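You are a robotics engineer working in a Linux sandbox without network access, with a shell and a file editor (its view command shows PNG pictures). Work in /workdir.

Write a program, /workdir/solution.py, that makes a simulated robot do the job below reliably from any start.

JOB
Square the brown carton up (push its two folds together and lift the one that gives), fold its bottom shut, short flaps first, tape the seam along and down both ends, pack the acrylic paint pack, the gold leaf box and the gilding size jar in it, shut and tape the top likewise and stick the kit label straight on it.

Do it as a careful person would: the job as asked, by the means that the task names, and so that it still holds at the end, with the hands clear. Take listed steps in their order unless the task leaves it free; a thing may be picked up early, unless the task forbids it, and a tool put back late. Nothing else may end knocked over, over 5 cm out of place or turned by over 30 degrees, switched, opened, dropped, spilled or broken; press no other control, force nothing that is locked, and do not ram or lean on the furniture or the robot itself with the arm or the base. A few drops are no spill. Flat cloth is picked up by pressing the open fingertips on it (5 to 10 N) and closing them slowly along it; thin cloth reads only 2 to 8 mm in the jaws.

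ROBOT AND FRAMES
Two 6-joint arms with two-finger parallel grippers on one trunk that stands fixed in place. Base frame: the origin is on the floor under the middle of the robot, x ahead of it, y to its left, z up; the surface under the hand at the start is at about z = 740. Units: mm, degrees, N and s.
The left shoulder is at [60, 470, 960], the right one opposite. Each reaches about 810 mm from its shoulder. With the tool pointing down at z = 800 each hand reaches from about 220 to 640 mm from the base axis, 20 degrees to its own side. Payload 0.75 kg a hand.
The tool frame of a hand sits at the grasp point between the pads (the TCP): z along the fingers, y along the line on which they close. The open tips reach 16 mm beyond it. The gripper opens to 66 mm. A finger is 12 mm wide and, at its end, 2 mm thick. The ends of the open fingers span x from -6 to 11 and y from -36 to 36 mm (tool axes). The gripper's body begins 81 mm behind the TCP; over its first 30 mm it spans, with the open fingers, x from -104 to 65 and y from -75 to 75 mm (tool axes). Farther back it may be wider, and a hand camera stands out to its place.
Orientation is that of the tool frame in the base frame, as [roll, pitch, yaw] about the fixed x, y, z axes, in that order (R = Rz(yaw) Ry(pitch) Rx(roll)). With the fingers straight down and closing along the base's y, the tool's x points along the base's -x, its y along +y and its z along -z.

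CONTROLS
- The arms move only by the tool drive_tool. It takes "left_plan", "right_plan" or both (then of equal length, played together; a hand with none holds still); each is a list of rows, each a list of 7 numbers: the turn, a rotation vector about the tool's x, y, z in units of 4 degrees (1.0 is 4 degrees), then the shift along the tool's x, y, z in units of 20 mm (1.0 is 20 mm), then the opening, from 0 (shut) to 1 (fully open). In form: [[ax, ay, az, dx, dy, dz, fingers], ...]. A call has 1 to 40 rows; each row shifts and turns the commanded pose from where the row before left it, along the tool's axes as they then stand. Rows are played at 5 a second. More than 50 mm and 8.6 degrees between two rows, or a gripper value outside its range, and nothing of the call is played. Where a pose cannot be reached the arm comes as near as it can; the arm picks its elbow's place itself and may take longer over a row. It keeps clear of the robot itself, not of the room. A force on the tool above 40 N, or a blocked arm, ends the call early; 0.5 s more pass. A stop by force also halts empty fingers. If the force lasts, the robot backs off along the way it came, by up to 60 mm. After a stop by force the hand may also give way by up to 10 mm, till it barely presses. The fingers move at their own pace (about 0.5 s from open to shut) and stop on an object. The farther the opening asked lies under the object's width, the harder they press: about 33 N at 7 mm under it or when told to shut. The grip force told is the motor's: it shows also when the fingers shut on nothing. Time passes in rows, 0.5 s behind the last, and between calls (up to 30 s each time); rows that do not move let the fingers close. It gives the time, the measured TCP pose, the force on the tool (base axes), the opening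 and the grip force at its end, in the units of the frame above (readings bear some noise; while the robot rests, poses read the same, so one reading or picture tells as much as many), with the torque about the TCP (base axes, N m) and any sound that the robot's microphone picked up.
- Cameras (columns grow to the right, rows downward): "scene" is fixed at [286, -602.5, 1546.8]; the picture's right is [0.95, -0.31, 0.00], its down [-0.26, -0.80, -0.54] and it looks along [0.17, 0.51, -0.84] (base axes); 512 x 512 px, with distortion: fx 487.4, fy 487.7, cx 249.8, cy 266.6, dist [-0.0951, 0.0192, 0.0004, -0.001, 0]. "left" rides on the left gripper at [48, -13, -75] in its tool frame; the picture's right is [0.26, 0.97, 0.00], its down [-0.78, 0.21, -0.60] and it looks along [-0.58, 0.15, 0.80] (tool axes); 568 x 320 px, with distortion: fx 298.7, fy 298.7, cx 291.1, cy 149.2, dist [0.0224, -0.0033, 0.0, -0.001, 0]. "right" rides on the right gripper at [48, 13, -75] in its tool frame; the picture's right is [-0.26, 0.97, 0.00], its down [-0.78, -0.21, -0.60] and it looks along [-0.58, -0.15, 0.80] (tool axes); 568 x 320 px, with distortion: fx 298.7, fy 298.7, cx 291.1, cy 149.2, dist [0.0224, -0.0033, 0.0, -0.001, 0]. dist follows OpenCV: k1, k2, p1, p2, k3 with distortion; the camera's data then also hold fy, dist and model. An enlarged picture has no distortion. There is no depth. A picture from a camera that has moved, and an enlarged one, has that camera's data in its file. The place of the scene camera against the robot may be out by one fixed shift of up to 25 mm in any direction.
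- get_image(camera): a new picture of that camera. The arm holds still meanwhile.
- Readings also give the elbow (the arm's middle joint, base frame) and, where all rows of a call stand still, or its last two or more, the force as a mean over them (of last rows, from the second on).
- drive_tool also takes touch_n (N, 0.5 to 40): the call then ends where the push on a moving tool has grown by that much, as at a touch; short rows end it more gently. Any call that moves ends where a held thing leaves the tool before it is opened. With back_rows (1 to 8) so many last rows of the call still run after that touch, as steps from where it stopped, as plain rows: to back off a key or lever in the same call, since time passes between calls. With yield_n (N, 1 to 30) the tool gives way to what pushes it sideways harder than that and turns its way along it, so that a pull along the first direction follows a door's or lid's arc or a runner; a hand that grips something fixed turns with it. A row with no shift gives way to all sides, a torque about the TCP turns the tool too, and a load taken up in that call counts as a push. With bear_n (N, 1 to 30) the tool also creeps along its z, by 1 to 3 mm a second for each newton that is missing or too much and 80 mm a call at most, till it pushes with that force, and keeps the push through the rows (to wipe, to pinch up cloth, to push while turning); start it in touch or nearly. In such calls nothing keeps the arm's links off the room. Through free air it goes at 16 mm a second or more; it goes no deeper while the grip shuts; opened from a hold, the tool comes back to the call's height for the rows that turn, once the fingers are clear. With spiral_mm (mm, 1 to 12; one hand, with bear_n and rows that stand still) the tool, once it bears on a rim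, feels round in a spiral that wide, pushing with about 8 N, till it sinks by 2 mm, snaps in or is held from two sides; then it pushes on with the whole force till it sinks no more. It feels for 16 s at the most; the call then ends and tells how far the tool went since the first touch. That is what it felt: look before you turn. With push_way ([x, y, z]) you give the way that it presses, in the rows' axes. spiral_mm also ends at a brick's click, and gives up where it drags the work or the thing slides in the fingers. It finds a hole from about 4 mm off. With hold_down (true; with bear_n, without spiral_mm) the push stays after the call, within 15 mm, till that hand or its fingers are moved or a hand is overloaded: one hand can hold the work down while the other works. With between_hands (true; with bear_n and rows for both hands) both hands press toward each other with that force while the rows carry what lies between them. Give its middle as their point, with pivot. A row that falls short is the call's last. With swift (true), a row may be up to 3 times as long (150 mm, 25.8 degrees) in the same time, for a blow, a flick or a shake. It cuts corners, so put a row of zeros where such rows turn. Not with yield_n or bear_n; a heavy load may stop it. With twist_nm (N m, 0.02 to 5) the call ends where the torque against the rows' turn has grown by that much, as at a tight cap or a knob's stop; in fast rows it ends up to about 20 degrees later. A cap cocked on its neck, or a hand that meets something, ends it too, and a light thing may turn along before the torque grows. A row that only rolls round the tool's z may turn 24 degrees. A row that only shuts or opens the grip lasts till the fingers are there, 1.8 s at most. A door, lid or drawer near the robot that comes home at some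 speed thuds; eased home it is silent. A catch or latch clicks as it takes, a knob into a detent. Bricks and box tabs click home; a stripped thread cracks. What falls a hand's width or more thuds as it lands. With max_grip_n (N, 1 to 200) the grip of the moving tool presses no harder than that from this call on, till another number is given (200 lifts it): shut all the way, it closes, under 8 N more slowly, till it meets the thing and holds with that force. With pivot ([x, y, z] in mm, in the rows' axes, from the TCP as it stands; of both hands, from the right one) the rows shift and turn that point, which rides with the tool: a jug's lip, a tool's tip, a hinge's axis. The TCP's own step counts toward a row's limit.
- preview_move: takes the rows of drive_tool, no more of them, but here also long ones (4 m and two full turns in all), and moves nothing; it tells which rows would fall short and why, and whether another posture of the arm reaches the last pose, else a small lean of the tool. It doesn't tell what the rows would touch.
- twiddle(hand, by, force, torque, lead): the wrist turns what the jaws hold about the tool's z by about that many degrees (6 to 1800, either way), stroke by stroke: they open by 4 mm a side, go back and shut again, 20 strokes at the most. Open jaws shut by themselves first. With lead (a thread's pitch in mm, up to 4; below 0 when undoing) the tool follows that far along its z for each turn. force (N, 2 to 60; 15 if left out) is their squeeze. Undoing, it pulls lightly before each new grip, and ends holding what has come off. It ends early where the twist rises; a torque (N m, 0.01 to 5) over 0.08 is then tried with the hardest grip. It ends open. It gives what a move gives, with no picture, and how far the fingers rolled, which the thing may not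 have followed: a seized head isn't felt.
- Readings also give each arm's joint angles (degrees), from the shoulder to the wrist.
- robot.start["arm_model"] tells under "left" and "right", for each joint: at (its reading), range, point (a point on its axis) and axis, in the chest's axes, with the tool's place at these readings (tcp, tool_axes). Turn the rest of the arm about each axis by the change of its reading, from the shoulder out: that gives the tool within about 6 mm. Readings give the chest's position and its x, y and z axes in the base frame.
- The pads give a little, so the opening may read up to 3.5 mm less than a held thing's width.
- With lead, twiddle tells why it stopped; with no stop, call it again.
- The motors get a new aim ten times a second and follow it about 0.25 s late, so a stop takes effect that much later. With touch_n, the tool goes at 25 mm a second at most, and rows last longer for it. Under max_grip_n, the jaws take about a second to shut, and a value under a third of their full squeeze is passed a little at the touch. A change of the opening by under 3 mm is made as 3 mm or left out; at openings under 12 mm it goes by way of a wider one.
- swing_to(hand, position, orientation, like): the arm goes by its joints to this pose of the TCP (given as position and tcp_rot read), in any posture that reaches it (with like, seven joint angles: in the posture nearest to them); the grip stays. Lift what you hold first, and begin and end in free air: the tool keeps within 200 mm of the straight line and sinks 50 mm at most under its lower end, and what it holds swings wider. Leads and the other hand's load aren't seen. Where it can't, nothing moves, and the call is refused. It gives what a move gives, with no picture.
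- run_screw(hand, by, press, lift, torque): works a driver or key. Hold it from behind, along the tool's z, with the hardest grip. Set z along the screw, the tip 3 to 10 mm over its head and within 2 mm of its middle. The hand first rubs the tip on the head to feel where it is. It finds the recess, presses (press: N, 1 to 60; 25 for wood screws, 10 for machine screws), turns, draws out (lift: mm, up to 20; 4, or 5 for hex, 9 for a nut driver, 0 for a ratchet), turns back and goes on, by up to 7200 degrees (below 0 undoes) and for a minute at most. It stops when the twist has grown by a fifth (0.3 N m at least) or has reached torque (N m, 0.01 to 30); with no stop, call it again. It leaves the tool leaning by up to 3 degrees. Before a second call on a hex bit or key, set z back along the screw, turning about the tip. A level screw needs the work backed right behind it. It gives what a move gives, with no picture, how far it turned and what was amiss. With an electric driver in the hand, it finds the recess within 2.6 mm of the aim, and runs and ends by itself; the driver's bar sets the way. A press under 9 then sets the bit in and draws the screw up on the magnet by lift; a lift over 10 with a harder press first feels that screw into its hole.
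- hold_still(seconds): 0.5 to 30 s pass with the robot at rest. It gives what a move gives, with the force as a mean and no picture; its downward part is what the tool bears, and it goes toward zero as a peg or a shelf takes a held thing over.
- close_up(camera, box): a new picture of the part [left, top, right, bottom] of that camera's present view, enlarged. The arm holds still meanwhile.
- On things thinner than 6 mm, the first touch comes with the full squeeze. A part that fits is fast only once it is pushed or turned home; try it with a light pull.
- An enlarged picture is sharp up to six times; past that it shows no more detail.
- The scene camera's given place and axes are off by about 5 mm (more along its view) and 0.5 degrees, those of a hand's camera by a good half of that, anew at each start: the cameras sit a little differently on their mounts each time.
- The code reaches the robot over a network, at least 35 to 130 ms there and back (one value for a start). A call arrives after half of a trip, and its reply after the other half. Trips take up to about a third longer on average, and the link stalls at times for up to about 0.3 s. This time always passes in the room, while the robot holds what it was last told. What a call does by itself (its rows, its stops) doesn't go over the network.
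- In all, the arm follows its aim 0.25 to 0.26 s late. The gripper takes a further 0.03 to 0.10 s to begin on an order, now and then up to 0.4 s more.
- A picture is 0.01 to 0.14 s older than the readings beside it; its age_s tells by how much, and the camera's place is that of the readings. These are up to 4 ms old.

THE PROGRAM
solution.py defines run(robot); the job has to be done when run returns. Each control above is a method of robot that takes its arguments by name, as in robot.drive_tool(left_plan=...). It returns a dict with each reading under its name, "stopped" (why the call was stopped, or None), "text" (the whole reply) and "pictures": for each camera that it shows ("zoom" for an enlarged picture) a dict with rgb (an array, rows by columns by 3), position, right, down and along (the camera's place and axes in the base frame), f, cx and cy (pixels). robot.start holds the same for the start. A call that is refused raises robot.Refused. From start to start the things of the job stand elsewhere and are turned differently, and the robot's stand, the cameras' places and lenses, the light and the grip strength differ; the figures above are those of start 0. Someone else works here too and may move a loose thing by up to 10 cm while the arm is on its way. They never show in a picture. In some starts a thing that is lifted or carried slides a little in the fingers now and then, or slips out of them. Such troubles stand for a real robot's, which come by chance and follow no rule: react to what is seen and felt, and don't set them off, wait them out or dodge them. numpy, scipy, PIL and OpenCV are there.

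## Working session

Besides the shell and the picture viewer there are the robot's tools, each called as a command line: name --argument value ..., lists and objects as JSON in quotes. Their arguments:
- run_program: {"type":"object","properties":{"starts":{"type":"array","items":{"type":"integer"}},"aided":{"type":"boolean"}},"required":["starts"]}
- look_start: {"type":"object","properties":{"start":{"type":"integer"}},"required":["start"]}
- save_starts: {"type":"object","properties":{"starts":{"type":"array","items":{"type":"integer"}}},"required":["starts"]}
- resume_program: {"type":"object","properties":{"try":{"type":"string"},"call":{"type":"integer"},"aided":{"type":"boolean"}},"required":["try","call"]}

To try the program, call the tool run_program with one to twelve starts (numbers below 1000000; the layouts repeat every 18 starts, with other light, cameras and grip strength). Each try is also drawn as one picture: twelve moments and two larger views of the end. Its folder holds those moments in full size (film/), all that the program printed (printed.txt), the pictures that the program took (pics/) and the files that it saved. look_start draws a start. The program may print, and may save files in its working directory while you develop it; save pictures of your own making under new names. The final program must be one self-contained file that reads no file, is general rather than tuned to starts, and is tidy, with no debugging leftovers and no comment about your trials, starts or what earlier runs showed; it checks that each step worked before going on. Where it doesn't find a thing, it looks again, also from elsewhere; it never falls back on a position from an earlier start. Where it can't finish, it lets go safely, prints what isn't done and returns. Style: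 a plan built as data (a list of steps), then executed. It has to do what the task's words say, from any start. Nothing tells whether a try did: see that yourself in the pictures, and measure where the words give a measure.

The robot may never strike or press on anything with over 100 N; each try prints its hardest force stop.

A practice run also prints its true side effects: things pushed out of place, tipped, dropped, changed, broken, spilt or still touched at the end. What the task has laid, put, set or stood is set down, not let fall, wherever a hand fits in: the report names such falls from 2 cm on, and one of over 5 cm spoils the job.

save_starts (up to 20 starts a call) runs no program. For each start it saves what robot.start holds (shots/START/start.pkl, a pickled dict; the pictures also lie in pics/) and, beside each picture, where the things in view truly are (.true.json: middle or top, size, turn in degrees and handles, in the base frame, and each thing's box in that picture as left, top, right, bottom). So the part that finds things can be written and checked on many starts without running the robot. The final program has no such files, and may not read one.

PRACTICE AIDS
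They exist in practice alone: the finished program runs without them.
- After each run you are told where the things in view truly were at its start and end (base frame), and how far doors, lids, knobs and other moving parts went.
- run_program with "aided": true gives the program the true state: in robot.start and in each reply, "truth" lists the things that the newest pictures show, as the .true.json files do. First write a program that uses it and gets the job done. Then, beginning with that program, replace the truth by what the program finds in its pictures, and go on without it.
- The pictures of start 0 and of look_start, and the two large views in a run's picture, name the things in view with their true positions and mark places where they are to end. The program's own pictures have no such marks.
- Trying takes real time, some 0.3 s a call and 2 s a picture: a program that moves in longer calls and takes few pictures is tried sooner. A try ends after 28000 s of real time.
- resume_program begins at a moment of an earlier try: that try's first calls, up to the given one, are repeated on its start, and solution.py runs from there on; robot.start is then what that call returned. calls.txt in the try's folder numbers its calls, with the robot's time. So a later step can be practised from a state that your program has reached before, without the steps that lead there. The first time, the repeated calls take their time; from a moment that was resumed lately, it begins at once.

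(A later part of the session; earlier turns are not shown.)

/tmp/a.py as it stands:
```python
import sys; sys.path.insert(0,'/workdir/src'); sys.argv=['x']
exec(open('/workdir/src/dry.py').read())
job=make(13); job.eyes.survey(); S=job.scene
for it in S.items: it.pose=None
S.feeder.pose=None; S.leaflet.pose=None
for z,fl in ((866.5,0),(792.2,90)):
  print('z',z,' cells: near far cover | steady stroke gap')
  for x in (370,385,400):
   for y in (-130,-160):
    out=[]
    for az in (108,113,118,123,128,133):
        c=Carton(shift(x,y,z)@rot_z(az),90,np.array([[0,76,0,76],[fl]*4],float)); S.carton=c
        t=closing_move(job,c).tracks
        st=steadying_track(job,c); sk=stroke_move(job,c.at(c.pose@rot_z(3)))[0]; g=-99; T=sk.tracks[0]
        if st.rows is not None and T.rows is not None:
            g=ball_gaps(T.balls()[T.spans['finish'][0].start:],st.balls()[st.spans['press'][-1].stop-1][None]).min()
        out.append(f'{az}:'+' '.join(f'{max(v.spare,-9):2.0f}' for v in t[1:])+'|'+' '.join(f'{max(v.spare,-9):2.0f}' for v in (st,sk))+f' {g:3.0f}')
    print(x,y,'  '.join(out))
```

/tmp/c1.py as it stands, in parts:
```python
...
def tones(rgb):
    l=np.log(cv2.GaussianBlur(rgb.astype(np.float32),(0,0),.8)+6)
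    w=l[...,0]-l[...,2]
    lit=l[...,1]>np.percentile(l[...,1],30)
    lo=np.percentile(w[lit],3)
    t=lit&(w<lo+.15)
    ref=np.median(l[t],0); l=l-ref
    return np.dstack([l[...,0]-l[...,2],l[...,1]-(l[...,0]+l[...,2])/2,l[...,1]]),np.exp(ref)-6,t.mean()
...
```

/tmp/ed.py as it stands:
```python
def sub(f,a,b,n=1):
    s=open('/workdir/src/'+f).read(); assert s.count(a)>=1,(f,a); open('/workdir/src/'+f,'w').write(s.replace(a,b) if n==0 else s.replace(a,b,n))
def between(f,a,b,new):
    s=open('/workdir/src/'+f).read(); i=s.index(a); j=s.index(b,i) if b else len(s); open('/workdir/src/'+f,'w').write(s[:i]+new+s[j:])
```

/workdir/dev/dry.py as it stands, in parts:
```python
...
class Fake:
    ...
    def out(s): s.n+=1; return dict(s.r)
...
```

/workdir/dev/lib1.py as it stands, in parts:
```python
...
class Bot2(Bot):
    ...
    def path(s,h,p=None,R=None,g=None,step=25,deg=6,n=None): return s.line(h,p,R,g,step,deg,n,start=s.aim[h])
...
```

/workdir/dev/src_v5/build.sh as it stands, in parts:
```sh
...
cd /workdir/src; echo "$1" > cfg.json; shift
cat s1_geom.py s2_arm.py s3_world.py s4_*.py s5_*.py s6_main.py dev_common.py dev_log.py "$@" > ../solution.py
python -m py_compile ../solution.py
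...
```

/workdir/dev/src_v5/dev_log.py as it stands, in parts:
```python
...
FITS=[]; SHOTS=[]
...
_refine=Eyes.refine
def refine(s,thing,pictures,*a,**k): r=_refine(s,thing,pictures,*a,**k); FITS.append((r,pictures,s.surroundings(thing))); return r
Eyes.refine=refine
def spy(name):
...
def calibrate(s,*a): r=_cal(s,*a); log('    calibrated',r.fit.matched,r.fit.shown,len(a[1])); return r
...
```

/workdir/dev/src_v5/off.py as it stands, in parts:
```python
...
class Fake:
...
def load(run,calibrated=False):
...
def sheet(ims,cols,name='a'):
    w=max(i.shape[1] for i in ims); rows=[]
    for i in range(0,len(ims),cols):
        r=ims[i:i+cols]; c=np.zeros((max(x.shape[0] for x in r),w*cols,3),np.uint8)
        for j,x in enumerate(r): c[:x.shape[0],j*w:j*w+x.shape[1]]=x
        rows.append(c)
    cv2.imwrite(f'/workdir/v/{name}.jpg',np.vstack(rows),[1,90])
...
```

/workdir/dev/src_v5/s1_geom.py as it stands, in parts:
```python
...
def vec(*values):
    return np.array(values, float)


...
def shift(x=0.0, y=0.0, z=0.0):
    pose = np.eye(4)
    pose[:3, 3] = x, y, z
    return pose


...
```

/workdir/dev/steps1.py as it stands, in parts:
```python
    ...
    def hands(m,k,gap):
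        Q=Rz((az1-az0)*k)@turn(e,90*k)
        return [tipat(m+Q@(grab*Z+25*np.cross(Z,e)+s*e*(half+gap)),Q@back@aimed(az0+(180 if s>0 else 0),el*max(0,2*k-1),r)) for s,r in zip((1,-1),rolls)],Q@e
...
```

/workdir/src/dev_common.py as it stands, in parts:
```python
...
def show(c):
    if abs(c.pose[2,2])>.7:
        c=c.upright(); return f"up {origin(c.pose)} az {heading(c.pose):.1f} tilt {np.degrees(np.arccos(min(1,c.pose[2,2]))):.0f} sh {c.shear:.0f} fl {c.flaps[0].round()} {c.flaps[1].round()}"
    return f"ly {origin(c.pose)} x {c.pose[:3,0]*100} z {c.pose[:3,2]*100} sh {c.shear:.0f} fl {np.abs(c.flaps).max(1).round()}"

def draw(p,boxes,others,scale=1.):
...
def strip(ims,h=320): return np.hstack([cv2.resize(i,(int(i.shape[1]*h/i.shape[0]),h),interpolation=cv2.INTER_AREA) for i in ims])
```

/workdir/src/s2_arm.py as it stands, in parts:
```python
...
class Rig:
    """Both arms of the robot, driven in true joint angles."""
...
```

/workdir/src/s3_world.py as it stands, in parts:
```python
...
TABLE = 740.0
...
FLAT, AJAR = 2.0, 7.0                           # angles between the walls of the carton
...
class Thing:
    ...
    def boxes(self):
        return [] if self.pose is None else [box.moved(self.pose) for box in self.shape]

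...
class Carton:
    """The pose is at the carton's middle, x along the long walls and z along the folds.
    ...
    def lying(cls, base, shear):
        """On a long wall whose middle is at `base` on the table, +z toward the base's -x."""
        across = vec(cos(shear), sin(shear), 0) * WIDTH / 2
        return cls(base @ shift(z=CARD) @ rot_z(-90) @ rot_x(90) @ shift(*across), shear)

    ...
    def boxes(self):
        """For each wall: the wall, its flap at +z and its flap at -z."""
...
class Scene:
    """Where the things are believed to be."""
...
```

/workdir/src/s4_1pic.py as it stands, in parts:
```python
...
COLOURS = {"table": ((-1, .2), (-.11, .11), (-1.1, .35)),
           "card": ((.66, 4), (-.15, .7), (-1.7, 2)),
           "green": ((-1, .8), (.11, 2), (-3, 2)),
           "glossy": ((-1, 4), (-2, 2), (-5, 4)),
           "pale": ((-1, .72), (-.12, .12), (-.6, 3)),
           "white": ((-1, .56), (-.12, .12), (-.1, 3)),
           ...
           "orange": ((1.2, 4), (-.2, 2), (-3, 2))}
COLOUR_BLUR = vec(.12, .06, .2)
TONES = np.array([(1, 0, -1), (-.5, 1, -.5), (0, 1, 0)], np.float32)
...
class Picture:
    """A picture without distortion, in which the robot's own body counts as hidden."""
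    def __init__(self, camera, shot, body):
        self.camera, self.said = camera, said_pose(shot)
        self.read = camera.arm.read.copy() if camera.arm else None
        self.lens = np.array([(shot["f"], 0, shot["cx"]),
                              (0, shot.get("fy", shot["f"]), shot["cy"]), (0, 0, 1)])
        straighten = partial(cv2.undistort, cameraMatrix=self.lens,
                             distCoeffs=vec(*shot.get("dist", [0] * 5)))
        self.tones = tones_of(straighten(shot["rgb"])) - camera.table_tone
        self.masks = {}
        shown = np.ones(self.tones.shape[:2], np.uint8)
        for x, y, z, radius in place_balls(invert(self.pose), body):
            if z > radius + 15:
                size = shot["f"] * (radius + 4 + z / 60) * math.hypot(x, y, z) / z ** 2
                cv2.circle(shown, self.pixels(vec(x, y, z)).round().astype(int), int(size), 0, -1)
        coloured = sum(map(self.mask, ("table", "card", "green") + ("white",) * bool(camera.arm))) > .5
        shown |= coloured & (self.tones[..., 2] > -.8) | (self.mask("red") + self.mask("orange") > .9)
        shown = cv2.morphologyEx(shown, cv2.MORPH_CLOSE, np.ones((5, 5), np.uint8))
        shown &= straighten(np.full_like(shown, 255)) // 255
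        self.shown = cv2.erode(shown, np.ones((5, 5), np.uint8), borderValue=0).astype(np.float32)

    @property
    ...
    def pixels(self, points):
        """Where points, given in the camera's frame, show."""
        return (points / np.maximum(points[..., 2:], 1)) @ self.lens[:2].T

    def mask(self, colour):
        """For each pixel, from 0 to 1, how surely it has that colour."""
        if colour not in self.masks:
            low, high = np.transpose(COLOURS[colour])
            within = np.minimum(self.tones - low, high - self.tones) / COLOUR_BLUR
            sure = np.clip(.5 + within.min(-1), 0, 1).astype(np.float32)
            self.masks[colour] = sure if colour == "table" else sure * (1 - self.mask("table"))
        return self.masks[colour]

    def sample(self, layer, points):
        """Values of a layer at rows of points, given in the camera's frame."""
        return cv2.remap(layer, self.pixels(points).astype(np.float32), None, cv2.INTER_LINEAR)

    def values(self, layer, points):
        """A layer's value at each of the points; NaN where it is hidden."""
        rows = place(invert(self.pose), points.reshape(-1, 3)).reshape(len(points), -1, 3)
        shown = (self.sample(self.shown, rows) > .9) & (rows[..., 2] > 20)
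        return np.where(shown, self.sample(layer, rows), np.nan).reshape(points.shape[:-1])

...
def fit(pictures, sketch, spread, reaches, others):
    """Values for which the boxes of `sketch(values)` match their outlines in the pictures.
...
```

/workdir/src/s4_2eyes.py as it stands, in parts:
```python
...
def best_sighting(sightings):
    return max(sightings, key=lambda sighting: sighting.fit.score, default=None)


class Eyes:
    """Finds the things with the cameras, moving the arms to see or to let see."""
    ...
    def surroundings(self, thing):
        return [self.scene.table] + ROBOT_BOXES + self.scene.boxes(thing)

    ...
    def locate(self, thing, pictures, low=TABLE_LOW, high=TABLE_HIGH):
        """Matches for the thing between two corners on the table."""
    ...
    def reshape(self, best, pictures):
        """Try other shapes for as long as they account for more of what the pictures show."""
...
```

```bash
cd /workdir/src; cat > /tmp/e.py <<'E'
exec(open('/tmp/ed.py').read())
sub('s4_1pic.py','''        coloured = sum(map(self.mask, ("table", "card", "green") + ("white",) * bool(camera.arm))) > .5
        shown |= coloured & (self.tones[..., 2] > -.8) | (self.mask("red") + self.mask("orange") > .9)
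        shown = cv2.morphologyEx(shown, cv2.MORPH_CLOSE, np.ones((5, 5), np.uint8))
        shown &= straighten(np.full_like(shown, 255)) // 255
        self.shown = cv2.erode(shown, np.ones((5, 5), np.uint8), borderValue=0).astype(np.float32)
''','''        unlike_robot = ("table", "card", "green") + ("white",) * bool(camera.arm)
        coloured, gaudy = (sum(self.mask(colour) / 255 for colour in colours)
                           for colours in (unlike_robot, ("red", "orange")))
        shown |= (coloured > .5) & (self.tones[..., 2] > -.8) | (gaudy > .9)
        shown = cv2.morphologyEx(shown, cv2.MORPH_CLOSE, np.ones((5, 5), np.uint8))
        shown &= straighten(np.full_like(shown, 255)) // 255
        self.shown = 255 * cv2.erode(shown, np.ones((5, 5), np.uint8), borderValue=0)
''')
between('s4_1pic.py','    def mask(self, colour)','    def values(self','''    def mask(self, colour):
        """For each pixel, from 0 to 255, how surely it has that colour."""
        if colour not in self.masks:
            low, high = np.float32(COLOURS[colour]).T
            within = np.minimum(self.tones - low, high - self.tones) / COLOUR_BLUR
            most = 255 if colour == "table" else 255 - self.mask("table")
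            self.masks[colour] = np.rint(np.clip(.5 + within.min(-1), 0, 1) * most).astype(np.uint8)
        return self.masks[colour]

    def sample(self, layer, points):
        """Values of a layer at rows of points, given in the camera's frame; a mask's are from 0 to 1."""
        values = cv2.remap(layer, self.pixels(points).astype(np.float32), None, cv2.INTER_LINEAR)
        return values / np.float32(255) if layer.dtype == np.uint8 else values

''')
sub('s4_1pic.py','COLOUR_BLUR = vec(.12, .06, .2)','COLOUR_BLUR = np.float32((.12, .06, .2))')
sub('dev_log.py','''def refine(s,thing,pictures,*a,**k): r=_refine(s,thing,pictures,*a,**k); FITS.append((r,pictures,s.surroundings(thing))); return r''','''def refine(s,thing,pictures,*a,**k):
    r=_refine(s,thing,pictures,*a,**k); FITS[:]=[f for f in FITS if f[1] is pictures]+[(r,pictures,s.surroundings(thing))]; return r''')
E
python /tmp/e.py; cd ..; OMP_NUM_THREADS=1 python /tmp/a.py;  cat > /tmp/b.py <<'E'
import sys; sys.path.insert(0,'/workdir/src')
exec(open('/workdir/src/off.py').read())
np.set_printoptions(precision=1,suppress=True,linewidth=200)
def raw(run,lo,hi):
    d=f'/workdir/runs/{run}'; rig=Rig(Fake(pickle.load(open(d+'/start.pkl','rb')))); E=Eyes(rig,Scene()); cams={'scene':E.fixed,**{a.name:c for a,c in E.hands.items()}}; out=[]
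    for f in sorted(glob.glob(d+'/p[0-9]*.pkl')):
        n=int(f[-8:-4])
        if lo<=n<=hi:
            r=pickle.load(open(f,'rb')); c=cams[r['cam']]
            if c.arm: c.arm.read=r['read']
            p=Picture(c,r['shot'],r['body']); p.shot=r['shot']; p.n=n; out.append(p)
    return E,out
E
cat > /tmp/c.py <<'E'
exec(open('/tmp/b.py').read())
E,P=raw('098_start104',1,58); print([(p.n,p.camera.name) for p in P],[c.table_tone for c in (E.fixed,*E.hands.values())])
g=Carton.lying(shift(z=TABLE),FLAT); b=best_sighting(s for p in P[:3] for s in E.locate(g,[p])); print(show(b.thing),b.fit[1:])
r=E.calibrate(b.thing,P[3:24]); print(r.fit[1:],show(r.thing)); print(r.fit.values[12:].reshape(5,6))
sheet([strip([draw(p,r.thing.boxes(),E.surroundings(r.thing))],200) for p in P[3:24:2]+P[23:24]],4)
E
python /tmp/c.py
```

```text
import 85 85 0s
pics 28 233 222 3s
noshot 233 222 3s
cal 233 222 7s
2728 2808
label feeder 233 225 12s
tape gun 233 225 19s
leaflet 233 225 21s
acrylic paint pack 233 225 23s
gold leaf box 233 225 28s
gilding size jar 233 225 30s
[(4, 'left'), (6, 'right'), (7, 'scene'), (10, 'left'), (12, 'left'), (14, 'left'), (16, 'left'), (18, 'left'), (20, 'left'), (22, 'left'), (24, 'left'), (26, 'left'), (29, 'left'), (32, 'right'), (34, 'right'), (36, 'right'), (38, 'right'), (41, 'right'), (44, 'right'), (47, 'right'), (49, 'right'), (51, 'right'), (54, 'right'), (56, 'scene')] [array([-0.1,  0. ,  4.7], dtype=float32), array([-0.1,  0. ,  5. ], dtype=float32), array([-0.1,  0. ,  4.8], dtype=float32)]
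ly [ 393.5 -320.4  746.1] x [  -3.1 -100.     0. ] z [-100.     3.1    0. ] sh 2 fl [0. 0.] (93, 124, 0.6405089441422935)
(1976, 2943, 1.1793491964743688) ly [ 385.3 -324.5  746.1] x [ -7.2 -99.7   0. ] z [-99.7   7.2   0. ] sh 2 fl [0. 0.]
[[-8.7 12.5 -7.7 -0.2 -0.5 -0.5]
 [-0.2 -0.1 -0.2 -0.1  1.4 -0.9]
 [ 0.  -0.2  0.   0.2 -0.3  2.6]
 [ 1.   0.1 -1.5 -0.1  0.2  0.1]
 [ 0.8 -0.5  2.  -0.3 -0.   0. ]]
```

View /workdir/v/a.jpg

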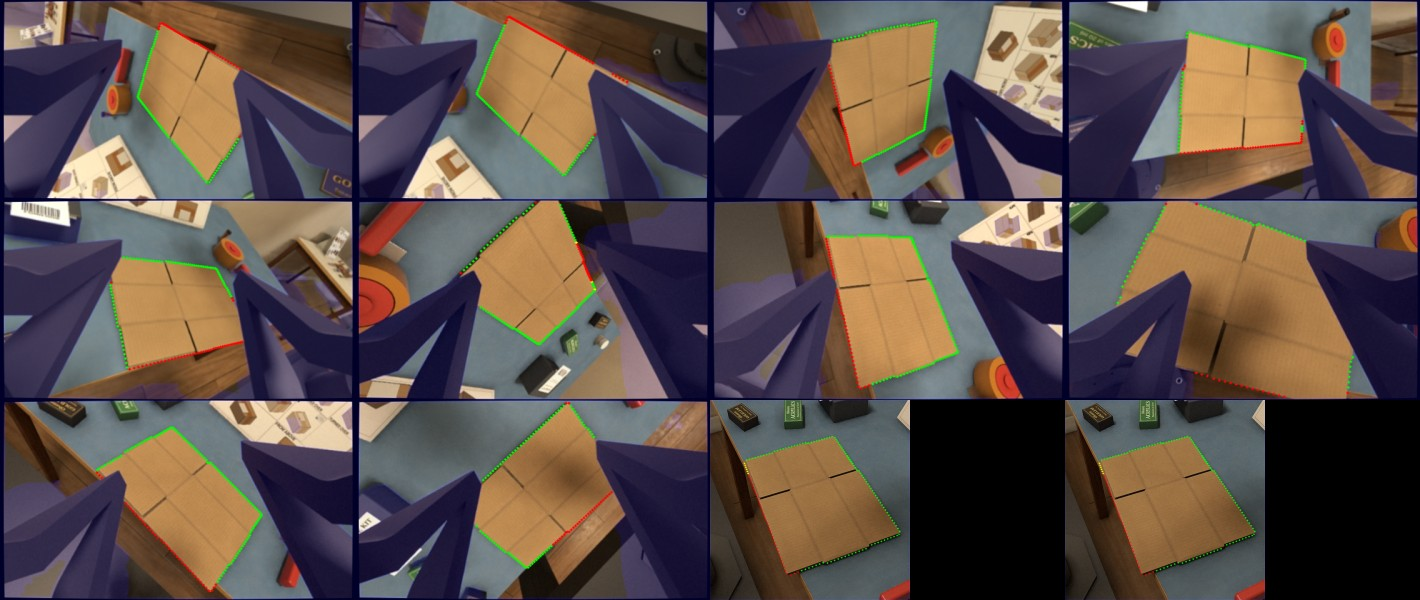

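```bash
cd /workdir; cp -r src dev/src_v6; ls; wc src/*.py; free -m; nproc; cat src/build.sh; cat /tmp/st.sh
```

```text
__pycache__
dev
pics
runs
shots
solution.py
src
start0
v
    66    288   4638 src/dev_common.py
   169    653   9644 src/dev_log.py
    65    286   3961 src/dry.py
    54    205   2883 src/off.py
   196    707   5685 src/s1_geom.py
   487   2595  21559 src/s2_arm.py
   269   1477  11646 src/s3_world.py
   329   1964  16693 src/s4_1pic.py
   301   1606  15194 src/s4_2eyes.py
  1127   6101  50794 src/s5_steps.py
   153    512   5212 src/s6_main.py
  3216  16394 147909 total
               total        used        free      shared  buff/cache   available
Mem:            3984         385        3392          13         452        3598
Swap:              0           0           0
2
#!/bin/bash
# build.sh 'json cfg' extra files...
cd /workdir/src; echo "$1" > cfg.json; shift
cat s1_geom.py s2_arm.py s3_world.py s4_*.py s5_*.py s6_main.py dev_common.py dev_log.py "$@" > ../solution.py
python -m py_compile ../solution.py
python - <<'P'
import json,pickle
c=json.load(open('cfg.json'))
if c.get('from'): print('resume',c['from'],pickle.load(open(f"/workdir/runs/{c['from']}/ck{c['first']:02d}.pkl",'rb'))['n'])
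P
#!/bin/bash
# st.sh RUN step-regex : compact log of the steps whose header matches
awk -v p="^== ($2) " '/^==/{on=($0 ~ p)} on' /workdir/runs/$1/log.txt | grep -v "heard: rip$\|confirm True\|${X:-zzzz}" | awk '/^             true/{ if (last ~ /find|confirm|update/ && T) print; last=""; next } {last=$0; print}' T=$T | sed 's/  */ /g; s/\. / /g; s/\.\]/]/g; s/\[ /[/g; s/ \]/]/g; s/, real [0-9]*//' | cut -c1-${W:-150}
```

```bash
cd /workdir; cat src/s6_main.py
```

```text
# ---------------------------------------------------------------------------- checks

def seen_carton(job):
    job.eyes.find(job.scene.carton)
    return job.scene.carton


def is_squared(carton):
    return abs(carton.shear - 90) < 13


def lies_ready(job):
    carton = seen_carton(job)
    return is_squared(carton) or erecting_move(job, carton).spare > 0


def is_open(job):
    return seen_carton(job).shear >= GAPING


def is_square(job):
    return is_squared(seen_carton(job))


def is_set(job, standing, work):
    carton = seen_carton(job)
    return carton.stands == standing and work(job, carton).spare > 0


def stands_for_sealing(job):
    return is_set(job, True, sealing_move)


def is_turned(job):
    return is_set(job, False, standing_move) or job.scene.carton.stands_on_bottom


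def is_top_up(job):
    return is_set(job, True, packing_move) and job.scene.carton.stands_on_bottom


def flaps_within(job, walls, least, most):
    angles = seen_carton(job).flaps[0, list(walls)]
    return least < angles.min() and angles.max() < most


def is_shut(job):
    """Whether all flaps are down; a hand that holds them has to bear on both sides of the seam."""
    if not flaps_within(job, range(4), 70, 100):
        return False
    _, across, up = place(invert(top_of(job.scene.carton)), origin(job.left.pose))
    return job.left.is_free or (abs(across) < 19 and 0 < up < 20)


def is_taped(job):
    return is_shut(job) and not job.holds_flaps and all(tape_shows(job, arm) for arm in job.rig.arms)


def gun_is_back(job):
    return job.held is None and job.scene.gun.name not in job.homes


def is_packed(job, index):
    seen_carton(job)
    item = job.scene.items[index]
    return item.slot is not None and item_shows(job, item)


def is_labelled(job):
    seen_carton(job)
    skew = label_skew(job)
    return skew is not None and abs(skew) < 10


def hands_are_clear(job):
    return all(gaps(arm.body(), job.scene.boxes()) > 20 for arm in job.rig.arms)


# ---------------------------------------------------------------------------- the plan

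class Step(NamedTuple):
    name: str
    do: Callable
    check: Callable
    anchor: bool = False    # after a setback, the work goes on from the last anchor


def sealing(end):
    return [Step(f"fold the short {end} flaps", fold_short_flaps,
                 partial(flaps_within, walls=(LEFT, RIGHT), least=55, most=100)),
            Step(f"fold the long {end} flaps", fold_long_flaps, is_shut),
            Step(f"tape the {end}", tape_seam, is_taped),
            Step("have the tape gun back in its place", return_gun, gun_is_back, anchor=True)]


def spreading(kind, walls):
    return Step(f"spread the {kind} flaps", partial(spread_flaps, walls=walls),
                partial(flaps_within, walls=walls, least=-90, most=-12))


PLAN = [
    Step("find the things", lambda job: job.eyes.survey(), lambda job: not job.scene.unseen, anchor=True),
    Step("lay the flat carton ready", lay_carton_ready, lies_ready, anchor=True),
    Step("push its folds together and lift the one that gives", open_carton, is_open),
    Step("square the carton up", square_carton, is_square),
    Step("stand it bottom up", partial(set_carton, standing=True, places=sealing_places, work=sealing_move),
         stands_for_sealing, anchor=True),
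    *sealing("bottom"),
    Step("lay it on its side", partial(set_carton, standing=False, places=turning_places, work=standing_move),
         is_turned, anchor=True),
    Step("stand it top up", partial(set_carton, standing=True, places=packing_places, work=packing_move),
         is_top_up),
    spreading("long", (NEAR, FAR)),
    spreading("short", (LEFT, RIGHT)),
    *(Step(f"pack the {item.name}", partial(pack_item, index=index), partial(is_packed, index=index))
      for index, item in enumerate(Scene().items)),
    Step("draw it over for taping", tow_to_sealing, stands_for_sealing, anchor=True),
    *sealing("top"),
    Step("make room for the label", make_room_for_label, partial(is_set, standing=True, work=label_move),
         anchor=True),
    Step("stick the label on", stick_label, is_labelled),
    Step("take the hands clear", clear_hands, hands_are_clear, anchor=True),
]
MOST_RETRIES = 5


def work_through(job, plan):
    """Carry out the steps, going back after setbacks; returns those that are not done."""
    index, begun, retries = 0, 0, [0] * len(plan)
    while index < len(plan):
        step, job.retries = plan[index], retries[index]
        try:
            if index >= begun or not step.check(job):
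                begun = max(begun, index + 1)
                step.do(job)
                require(step.check(job), "it has not worked")
            index += 1
        except (Trouble, ValueError) as trouble:
            print(f"Setback at '{step.name}': {trouble}")
            with suppress(Trouble, ValueError):
                job.let_go()
            retries[index] += 1
            if retries[index] > MOST_RETRIES:
                break
            while index and not plan[index].anchor:
                index -= 1
    return plan[index:]


def run(robot):
    job = Job(robot)
    for step in work_through(job, PLAN):
        print("Not done:", step.name)
```

```bash
cd /workdir; sed -n 1,560p src/s5_steps.py
```

```text
# ---------------------------------------------------------------------------- shared moves

class Grasp(NamedTuple):
    """How a hand holds a thing."""
    arm: Arm
    pose: np.ndarray    # of the hand, in the thing's frame
    width: float
    opening: float      # with which the hand comes to the thing
    squeeze: float
    load: Load

    @property
    def holds(self):
        return self.arm.width > self.width - 4


class Job:
    """The robot at work, with what it knows and what it holds."""

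    def __init__(self, robot):
        self.rig = Rig(robot)
        self.scene = Scene()
        self.eyes = Eyes(self.rig, self.scene)
        self.left, self.right = self.rig.arms
        self.held = None        # a thing in hand, the grasp, and the pose it was taken from
        self.homes = {}         # where things that have slipped were taken from
        self.holds_flaps = False    # which spring open when they are let go
        self.retries = 0        # of the present step

    def begin(self, *tracks):
        """Bring the arms to the starts of their tracks."""
        for track in tracks:
            self.rig.travel(track.arm, track.rows[0, :6], self.scene.room(), track.rows[0, 6])

    def play(self, name, *tracks, **options):
        self.rig.play(*(track[name] for track in tracks), **options)

    def close_in(self, *tracks):
        self.play("near", *tracks)
        self.rig.settle(*(track.arm for track in tracks))

    def approach(self, *tracks):
        self.begin(*tracks)
        self.close_in(*tracks)

    def reach(self, thing, plan, what, hands=2):
        """Plan a move, clear its way and bring the hands of its first tracks close to the thing;
        all over again if the thing then turns out to be elsewhere."""
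        for attempt in range(6):
            move = feasible(plan(), what)
            if move.cartons and make_way(self, move):
                continue
            tracks = move.tracks[:hands]
            idle = self.rig.other(tracks[0].arm)
            if idle.is_free and ball_gaps(tracks[0].balls(), idle.body()).min() < (40 if hands == 2 else 150):
                self.eyes.rest(idle, origin(thing.pose))
            self.begin(*tracks)
            if self.eyes.confirm(thing, 2, attempt):
                self.close_in(*tracks)
                if self.eyes.confirm(thing, 5, attempt):
                    return move
                self.rig.play(*(track["near"].reversed() for track in tracks))
            self.eyes.find(thing)
        raise Trouble(f"the {thing.name} does not stay in one place")

    def pick_up(self, thing, grasp, track):
        arm = grasp.arm
        self.play("in", track)
        require(np.linalg.norm(arm.miss) < 8, f"the hand does not get round the {thing.name}")
        self.play("shut", track, max_grip_n=grasp.squeeze)
        require(abs(arm.width - grasp.width) < 4, f"the jaws have missed the {thing.name}")
        self.held = thing, grasp, self.homes.pop(thing.name, arm.target @ invert(grasp.pose))
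        arm.load, thing.pose = grasp.load, None
        self.play("lift", track)
        self.check_hold()

    def check_hold(self):
        thing, grasp, _ = self.held
        require(grasp.holds, f"the {thing.name} has slipped")

    def set_down(self, track):
        """Set down the thing in hand; returns its pose."""
        _, grasp, _ = self.held
        self.approach(track)
        self.check_hold()
        self.play("down", track)
        pose = grasp.arm.target @ invert(grasp.pose)
        self.held, grasp.arm.load = None, Load()
        self.play("open", track)
        self.play("leave", track)
        return pose

    def put_back(self):
        thing, grasp, home = self.held
        tracks = (put_track(grasp, shift(*aside) @ home, self.scene.room())
                  for aside in itertools.product((0, -20, 20), repeat=2))
        track = first_fair(tracks, lambda each: AMPLE if each.spare > 0 else each.spare)
        pose = self.set_down(feasible(track, f"put the {thing.name} back", AT_A_PINCH))
        thing.pose = shift(*(origin(pose) - origin(home))[:2]) @ home

    def draw_back(self, arm):
        """Ease the hand's push, open it a little if it is empty, and take it up and back."""
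        grip = arm.row[6] if arm.load.weight else min(1, (arm.width + 12) / JAWS)
        ways = ((50, 0), (40, 40), (0, 50), (0, 0))
        if not arm.load.weight and arm.row[6] == 0:
            ways = ((10, 60), (0, 40)) + ways
        legs = ({"away": [Key(arm.target, grip, rows=4), Key(shift(z=up) @ arm.target @ back(out), grip)]}
                for up, out in ways)
        self.play("away", feasible(best_track(arm, legs, Room([]), start=arm.row), "draw back"))

    def notice_loss(self):
        """If the thing in hand is gone, expect it under the hand; returns it if that is on the table."""
        if not self.held or self.held[1].holds:
            return None
        (thing, grasp, home), carton = self.held, self.scene.carton
        thing.pose = shift(*(origin(grasp.arm.pose) - origin(home @ grasp.pose))[:2]) @ home
        self.held, self.homes[thing.name], grasp.arm.load = None, home, Load()
        if isinstance(thing, Item) and carton.stands_on_bottom and carton.is_under(origin(thing.pose)):
            return thing.settle_in(carton, thing.pose)
        return thing

    def let_go(self):
        """Put back what is in hand, free both hands, and look for what has slipped."""
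        lost = None
        for arm in (self.right, self.left):
            for _ in range(3):
                lost = self.notice_loss() or lost
                with suppress(Trouble):
                    self.draw_back(arm)
                    if self.held and self.held[1].arm is arm:
                        self.put_back()
                    break
        if self.holds_flaps:
            self.scene.carton, self.holds_flaps = self.scene.carton.sprung(), False
        if lost:
            self.eyes.find(lost)


class Move(NamedTuple):
    """Tracks for the hands, and the shapes that the carton goes through meanwhile."""
    tracks: tuple
    cartons: tuple = ()
    limit: float = AMPLE
    grasp: Grasp = None
    cramps: Callable = None     # tells of an item whether it would be hard to get at afterwards

    @property
    def spare(self):
        return min([self.limit] + [track.spare for track in self.tracks])

    def carton_balls(self):
        return np.array([as_balls(np.vstack([panel.dots(25) for panel in carton.boxes()]))
                         for carton in self.cartons])

    def heeding(self, room):
        """The move, rated also by how near the carton comes to the things in the room."""
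        if self.spare <= 0:
            return self
        balls = self.carton_balls()
        gap = gaps(balls, room.boxes)
        return self._replace(limit=min(self.limit, leeway(gap.min() + max(0, AMPLE - gap[0]) + 2),
                                       room.loose_gaps(balls[1:] if len(balls) > 1 else balls).min() - 3))

    def touches(self, item):
        balls = [track.balls() for track in self.tracks] + [self.carton_balls()] * bool(self.cartons)
        return (min(gaps(each, [item.box()]).min() for each in balls) < IN_THE_WAY
                or bool(self.cramps and self.cramps(item)))


def best_track(arm, variants, room, **how):
    return best_of(Track(arm, legs, room, **how) for legs in variants)


def feasible(option, what, least=0.0):
    require(option is not None and option.spare > least, f"no room or reach to {what}")
    return option


def pick_track(grasp, poses, room, lift=80):
    """The best way to take a thing from above, as if it had one of these poses."""
    def legs(pose):
        def key(opening, up=0, **how):
            return Key(shift(z=up) @ pose @ grasp.pose, opening, **how)

        return {"near": [key(grasp.opening, 90), key(grasp.opening, 40)], "in": [key(grasp.opening, pace=10)],
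                "shut": [key(0), key(0, rows=7)], "lift": [key(0, lift, pace=15)]}

    return best_track(grasp.arm, map(legs, poses), room)


def put_track(grasp, pose, room, clear=80):
    def key(opening, up=0, **how):
        return Key(shift(z=up) @ pose @ grasp.pose, opening, **how)

    held, loose = grasp.width / JAWS, min(1, (grasp.width + 10) / JAWS)
    legs = {"near": [key(held, clear), key(held, 14)], "down": [key(held, 1, pace=4)],
            "open": [key(loose, rows=3)], "leave": [key(loose, clear + 10, pace=15)]}
    track = Track(grasp.arm, legs, room, load=grasp.load)
    if track.rows is not None:
        track.rows[:track.spans["down"][-1].stop, 6] = 0
    return track


def work_room(scene):
    """The obstacles for work on the carton."""
    return Room(scene.boxes(scene.carton, *scene.items), [item.box() for item in scene.loose_items()])


def make_way(job, *moves):
    """Set aside the loose items that lie in the way of these moves; tells if there were any."""
    for count in range(2 * len(job.scene.items)):
        blocking = [item for item in job.scene.loose_items() if any(m.touches(item) for m in moves)]
        if not blocking:
            return count > 0
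        set_aside(job, blocking, moves)
    raise Trouble("things remain in the way")


# ---------------------------------------------------------------------------- moving the carton

class Hold(NamedTuple):
    """A hand on the carton: its pose (or one for each stage), opening and push in the carton's frame."""
    pose: np.ndarray
    grip: float
    push: np.ndarray
    friction: float = 0.0       # that the hand has to overcome on the way
    give: float = 0.0           # how far the carton yields before the hand holds it


def carrying(hold, way):
    """A hand that takes the carton along by pressing on it."""
    hands, pushes = way @ hold.pose, way[:, :3, :3] @ hold.push

    def key(stage, gap=0, lift=0, pressed=0, pull=NOWHERE, **how):
        return Key(shift(*(lift * Z - gap * unit(pushes[stage]))) @ hands[stage], hold.grip,
                   pressed * pushes[stage] + pull, **how)

    steps = np.diff(origin(hands), axis=0)
    pulls = hold.friction * steps / (np.linalg.norm(steps, axis=1, keepdims=True) + .1)
    return {"near": [key(0, hold.give + 30, 40), key(0, hold.give + 15)],
            "take": [key(0, pace=6), key(0, pressed=1, rows=3)],
            "move": [key(stage, pressed=1, pull=pull, pace=12) for stage, pull in enumerate(pulls, 1)]
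            + [key(-1, pressed=1)],
            "leave": [key(-1, rows=3), key(-1, hold.give + 15, pace=15), key(-1, hold.give + 30, 40)]}


def carry_move(job, carton, way, left_ways, right_ways):
    """The best of each hand's ways to take the carton through the poses of `way`."""
    room = work_room(job.scene)
    move = Move((), tuple(replace(carton, pose=pose) for pose in way)).heeding(room)
    for arm, variants in ((job.left, left_ways), (job.right, right_ways)):
        if move.spare > 0:
            move = move._replace(tracks=move.tracks + (best_track(arm, variants, room),))
    return move


def carry(job, move, pinched):
    job.play("take", *move.tracks, max_grip_n=HARDEST)
    if pinched:
        check_pinch(*job.rig.arms)
    job.play("move", *move.tracks)
    job.rig.settle(*job.rig.arms, within=2.5)
    job.scene.carton = move.cartons[-1].upright()
    job.play("leave", *move.tracks)


def level_ways(first, last):
    """Ways along the table from one pose to the other; the turn and the sideways shift each come
    all along, late or early."""
    shares = np.linspace(0, 1, 9)
    timings = [timing.clip(0, 1) for timing in (shares, (shares - .4) / .6, shares / .6)]
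    for sideways, turned in itertools.product(timings, timings):
        way = blend(first, last, turned)
        way[:, :3, 3] = origin(first) + np.c_[shares, sideways, shares] * (origin(last) - origin(first))
        yield way


def drag_move(job, carton, goal):
    """Both hands press the lying carton flat and take it along."""
    flat, give = Carton.lying(carton.base, FLAT), WIDTH * sin(carton.shear - FLAT)

    def ways(side, spots, way):
        for (dip, toward), (x, y) in itertools.product(((58, 70), (50, 50), (50, 90), (38, 65)), spots):
            hand = invert(flat.pose) @ flat.base @ shift(x, y, 14) @ aim(-side * toward, dip)
            yield carrying(Hold(hand, 0, -8 * Y, 4, give), way)

    return best_of(carry_move(job, flat, way, ways(1, ((-20, 50), (-90, 50), (-90, -30), (-100, 80)), way),
                              ways(-1, ((-20, -190), (-90, -190)), way))
                   for way in level_ways(flat.pose, goal.pose))


def tow_move(job, carton, goal):
    """Each hand sets a long flap of the open carton upright and draws it along the table."""
    def legs(side, style, way):
        wall = NEAR if side > 0 else FAR
        first, last = carton.flaps[0, wall], goal.flaps[0, wall]

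        def key(pose, angle, grip=0, out=0, **how):
            return Key(flap_grip(pose, side, angle, *style) @ back(out), grip, **how)

        start, end = way[0], way[-1]
        bends = np.r_[np.linspace(first, last + (last - first) * .8, 8), last]
        return {"near": [key(start, first, .6, 55), key(start, first, .6, 35)],
                "take": [key(start, first, .6, pace=10), key(start, first), key(start, first, rows=5)],
                "move": [key(start, angle, rows=3) for angle in bends]
                + [key(pose, last, pace=12) for pose in way[1:]],
                "leave": [key(end, last, .5, rows=3), key(end, last, .5, 55)]}

    return best_of(carry_move(job, goal, way, *([legs(side, style, way) for style in FLAP_STYLES]
                                                for side in (1, -1)))
                   for way in level_ways(carton.pose, goal.pose))


def lift_move(job, carton, goal):
    """Both hands squeeze the short walls, lift the carton and set it down as the goal has it."""
    start, end = carton.pose, goal.pose
    swivel = wrap(heading(end) - heading(start))
    tip = turn_of(invert(rot_z(swivel) @ start) @ end)[0]
    shares = np.linspace(0, 1, 9)
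    poses = rot_z(shares * swivel) @ start @ rot_x(shares * tip)
    poses[:, :3, 3] = origin(blend(start, end, np.minimum(2 * shares, 1)))
    poses[:, 2, 3] = TABLE + 180 if abs(tip) > 45 else start[2, 3] + 20
    ups = [pose[2, :3].round() for pose in (start, end)]
    spot = np.clip(ups[0] + ups[1], -1, 1) * (0, 24, 28)
    left = math.copysign(1, start[1, 0])
    way = np.array([start, *poses, end])

    def ways(side):
        level = shift(*(spot + side * (LENGTH / 2 + 6) * X)) @ aim(90 + 90 * side, 0)
        for *leans, roll in itertools.product((0, 16, -16), (0, 16, -16), (0, 180)):
            hands = level @ rot_y(np.interp(np.r_[0, shares, 1], (0, 1), leans)) @ rot_z(roll)
            yield carrying(Hold(hands, .72, -side * 8 * X), way)

    return carry_move(job, carton, way, ways(left), ways(-left))


def relocate(job, mover, goals, work, what):
    """Bring the carton to the first of the goals that leaves room for `work`."""
    def option(goal):
        planned = work(job, goal.upright())
        if planned.spare <= 0:
            return planned, planned
        move = mover(job, job.scene.carton, goal)
        return move._replace(limit=min(move.limit, planned.spare)), planned

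    move, planned = best_of(map(option, goals), lambda pair: pair[0].spare)
    make_way(job, feasible(move, what), planned)
    goal = move.cartons[-1]
    move = job.reach(job.scene.carton, lambda: mover(job, job.scene.carton, goal), what)
    carry(job, move, pinched=mover is tow_move)


def turning_places(scene):
    nearest = max(355, scene.near_edge + 55)
    return [(x, y, toward) for toward in (90, 102) for x in (nearest, nearest + 25)
            for y in (-100, -60, -140, -20, -180)]


def sealing_places(scene):
    nearest = max(370, scene.near_edge + 62)
    return [(x, y, toward) for toward in (126, 123, 129, 120) for x in (nearest, nearest + 15)
            for y in (-145, -130, -160)]


def packing_places(scene):
    nearest = max(335, scene.near_edge + 55)
    return [(x, y, toward) for x in (nearest, nearest + 20) for y in (-20, 10, -50, 40) for toward in (90, 102)]


def tip_move(job, carton, places):
    return best_of(lift_move(job, carton, carton.tipped().moved_to(*p)) for p in places)


def set_carton(job, standing, places, work):
    """Set the carton down at one of the places, standing or lying as asked. If that takes a quarter
    turn, its top goes away from the robot."""
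    carton = job.scene.carton
    turned = carton if carton.stands == standing else carton.tipped()
    relocate(job, lift_move, [turned.moved_to(*p) for p in places(job.scene)], work, "turn the carton")


def standing_move(job, carton):
    return tip_move(job, carton, packing_places(job.scene)[:6])


# ---------------------------------------------------------------------------- squaring up

OVERBEND = 132.0
PRISING = ((82, 22), (88, 26), (76, 28))    # the finger's slope and its squeeze, try by try
GAPING = 15.0       # angle between the walls from which the jaws fit round the raised fold
# Angles between the walls as the carton is opened, each with its share of the squeeze.
OPENING = {"squeeze": ((FLAT, .15), (FLAT, .5), (FLAT, 1)),
           "lift": ((5, 1), (10, 1), (18, .8), (30, .6)),
           "open": ((42, .35), (54, .2), (66, .15), (66, .15)),
           "ease": ((54, .1), (42, .05), (30, 0), (22, 0))}
STRADDLE = 30.0     # how far from the fold a fingertip presses on the top wall


def backing_legs(carton, stages, roll):
    """A fingertip on the table backs the left fold, with a push for each angle between the walls."""
    base = carton.base

    def key(angle=carton.shear, push=0, press=5, off=0, up=0, **how):
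        dip = 54 - max(0, angle - 40) * .17
        return Key(base @ shift(0, LENGTH / 2 + 1 + off, 1.5 + up) @ aim(-80, dip, roll), 0,
                   -push * base[:3, 1] - press * Z, **how)

    last = list(stages.values())[-1][-1][0]
    return {"near": [key(press=0, off=20, up=60), key(press=0, off=16, up=13)],
            "down": [key(press=0, off=6, rows=4), key(off=6, rows=2)],
            "touch": [key(rows=4)],
            **{name: [key(*stage, rows=2) for stage in own] for name, own in stages.items()},
            "leave": [key(last, press=0, off=off, up=up, rows=2) for off, up in ((8, 0), (20, 40), (20, 90))]
            if last < 45 else
            [key(last, press=0), key(last, press=0, off=60, up=60), key(40, press=0, off=130, up=170)]}


def prising_legs(carton, stages, dip, roll):
    """A fingertip feels for the table and lifts the right fold. The finger stands so steeply that its
    back meets the upper layer of card and cannot ride over it."""
    base = carton.base

    def key(angle=carton.shear, push=0, press=0, off=0, up=0, **how):
        low = np.interp(angle, (11, 30), (-2.2, 2))
        spot = shift(0, -LENGTH / 2 - 2 - off - WIDTH * cos(angle), low + WIDTH * sin(angle) + up)
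        return Key(base @ spot @ aim(80, np.interp(angle, (11, 45), (dip, 54)), roll), 0,
                   push * base[:3, 1] - press * Z, **how)

    last = stages["ease"][-1][0]
    return {"near": [key(FLAT, off=20, up=60), key(FLAT, off=20, up=12)],
            "down": [key(FLAT, off=18, up=-3, rows=4), key(FLAT, press=3, off=18, up=-3, rows=2)],
            "touch": [key(off=-1, rows=8)],
            **{name: [key(*stage, rows=3) for stage in own] for name, own in stages.items()},
            "leave": [key(last, off=16, rows=3), key(last, off=30, up=40), key(last, off=30, up=90)]}


def straddling_legs(carton, rise, dip, roll):
    """The open jaws straddle the raised fold, push it upright and press it over."""
    base = carton.base

    def key(angle, push=0, press=0, wider=0, out=0, rows=3):
        slope = np.interp(angle, (70, OVERBEND), (dip, max(dip, 64)))
        wedge = max(angle, slope)
        width = min(JAWS, (STRADDLE * sin(wedge) + CARD * (1 + cos(wedge))) / cos(wedge - slope))
        spot = shift(0, STRADDLE - LENGTH / 2 - WIDTH * cos(angle) - width / 2 * sin(slope),
                     2 * CARD + WIDTH * sin(angle) - width / 2 * cos(slope))
        return Key(base @ spot @ aim(82, slope, roll) @ back(out), min(1, (width + wider) / JAWS),
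                   push * base[:3, 1] - press * Z, rows=rows)

    first = carton.shear
    return {"near": [key(first, wider=20, out=out, rows=1) for out in (70, 40)],
            "down": [key(first, wider=20), key(first, wider=20, rows=1)],
            "touch": [key(first)],
            "lift": [key(angle, push, 2) for angle, push in rise],
            "hold": [key(88, 3, 22)],
            "bend": [key(angle, 0, press) for angle, press in ((100, 20), (110, 15), (120, 9), (OVERBEND, 4))],
            "leave": [key(angle, rows=2) for angle in range(124, 85, -9)]
            + [key(88, wider=12, out=15), key(88, wider=12, out=70)]}


def shearing_move(job, carton, widest, stages, ways):
    """The left hand backs the carton while the right one shears it in the best of the ways."""
    room = work_room(job.scene)
    cartons = tuple(Carton.lying(carton.base, angle) for angle in np.linspace(carton.shear, widest, 6))
    move = Move((), cartons).heeding(room)
    if move.spare <= 0:
        return move
    backs = (backing_legs(carton, stages, roll) for roll in (80, -100))
    return move._replace(tracks=(best_track(job.left, backs, room), best_track(job.right, ways, room)))


def opening_move(job, carton):
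    dip, squeeze = PRISING[job.retries % len(PRISING)]
    stages = {name: [(max(angle, carton.shear), share * squeeze) for angle, share in own]
              for name, own in OPENING.items()}
    return shearing_move(job, carton, 66, stages, (prising_legs(carton, stages, dip, roll) for roll in (-80, 100)))


def square_move(job, carton):
    rise = [(angle, 3) for angle in np.linspace(carton.shear, 88, 7)[1:]]
    return shearing_move(job, carton, OVERBEND, {"lift": rise},
                         (straddling_legs(carton, rise, dip, roll) for dip in (54, 64) for roll in (-90, 90)))


def erecting_move(job, carton):
    """All that it still takes to open the carton, square it and stand it up, to rate the place."""
    move = opening_move(job, carton) if carton.shear < GAPING else Move(())
    if move.spare > 0:
        squaring = square_move(job, Carton.lying(carton.base, max(carton.shear, 22)))
        move = Move(move.tracks + squaring.tracks, squaring.cartons, squaring.limit)
    if move.spare > 0:
        stood = tip_move(job, Carton.lying(carton.base, 90), sealing_places(job.scene)[:2])
        move = move._replace(limit=min(move.limit, stood.spare))
    return move


def lay_carton_ready(job):
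    nearest = max(335, job.scene.near_edge + 75)
    places = sorted(itertools.product(nearest + vec(0, 20, 40, 60), range(-260, -19, 10),
                                      range(-24, 25, 12)),
                    key=lambda p: math.hypot(p[0] - 385, p[1] + 125, 4 * p[2]))
    relocate(job, drag_move, [Carton.lying(shift(x, y, TABLE) @ rot_z(a), FLAT) for x, y, a in places],
             erecting_move, "square the carton")


def open_carton(job):
    """Push the two folds together and lift the right one, which gives."""
    carton, rig = job.scene.carton, job.rig

    def span():
        return np.linalg.norm(origin(job.left.pose) - origin(job.right.pose))

    if carton.shear >= GAPING:
        return
    left, right = job.reach(carton, lambda: opening_move(job, carton), "open the carton").tracks
    job.play("down", left, right)
    right = right.shifted(-job.right.miss * Z)
    job.play("touch", left, right)
    across = carton.base[:3, 1]
    left, right = (track.shifted(-(track.arm.miss @ across) * across) for track in (left, right))
    job.play("squeeze", left, right)
    require(all(arm.miss @ unit(arm.push) > -10 for arm in rig.arms), "a finger has slipped off its fold")
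    flat = span()
    job.play("lift", left, right)
    if span() > flat - 6:
        for name in ("lift", "squeeze"):
            rig.play(left[name].reversed(), right[name].reversed())
        raise Trouble("the fold does not give")
    job.play("open", left, right)
    job.scene.carton = Carton.lying(carton.base, 25)
    rig.wait(2)
    job.play("ease", left, right)
    job.play("leave", left, right)


def square_carton(job):
    """The walls spring back, so they are bent well past square."""
    carton = job.scene.carton
    left, right = job.reach(carton, lambda: square_move(job, carton), "square the carton").tracks
    for name in ("down", "touch", "lift"):
        job.play(name, left, right)
    job.scene.carton = Carton.lying(carton.base, 90)
    job.play("hold", right)
    job.play("leave", left)
    job.play("bend", right)
    job.rig.wait(8)
    job.play("leave", right)


# ---------------------------------------------------------------------------- flaps

SHORT_REST = 76.0
HARDEST = 200       # squeeze


def short_flap_move(job, carton):
    """Each hand pushes its short flap in and well past flat, so that it stays nearly flat."""
    way = ((15, 60, 0), (30, 60, 1), (45, 60, 2), (60, 58, 2), (75, 55, 3),
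           (90, 52, 3), (105, 48, 4), (120, 44, 4), (130, 42, 5))
```

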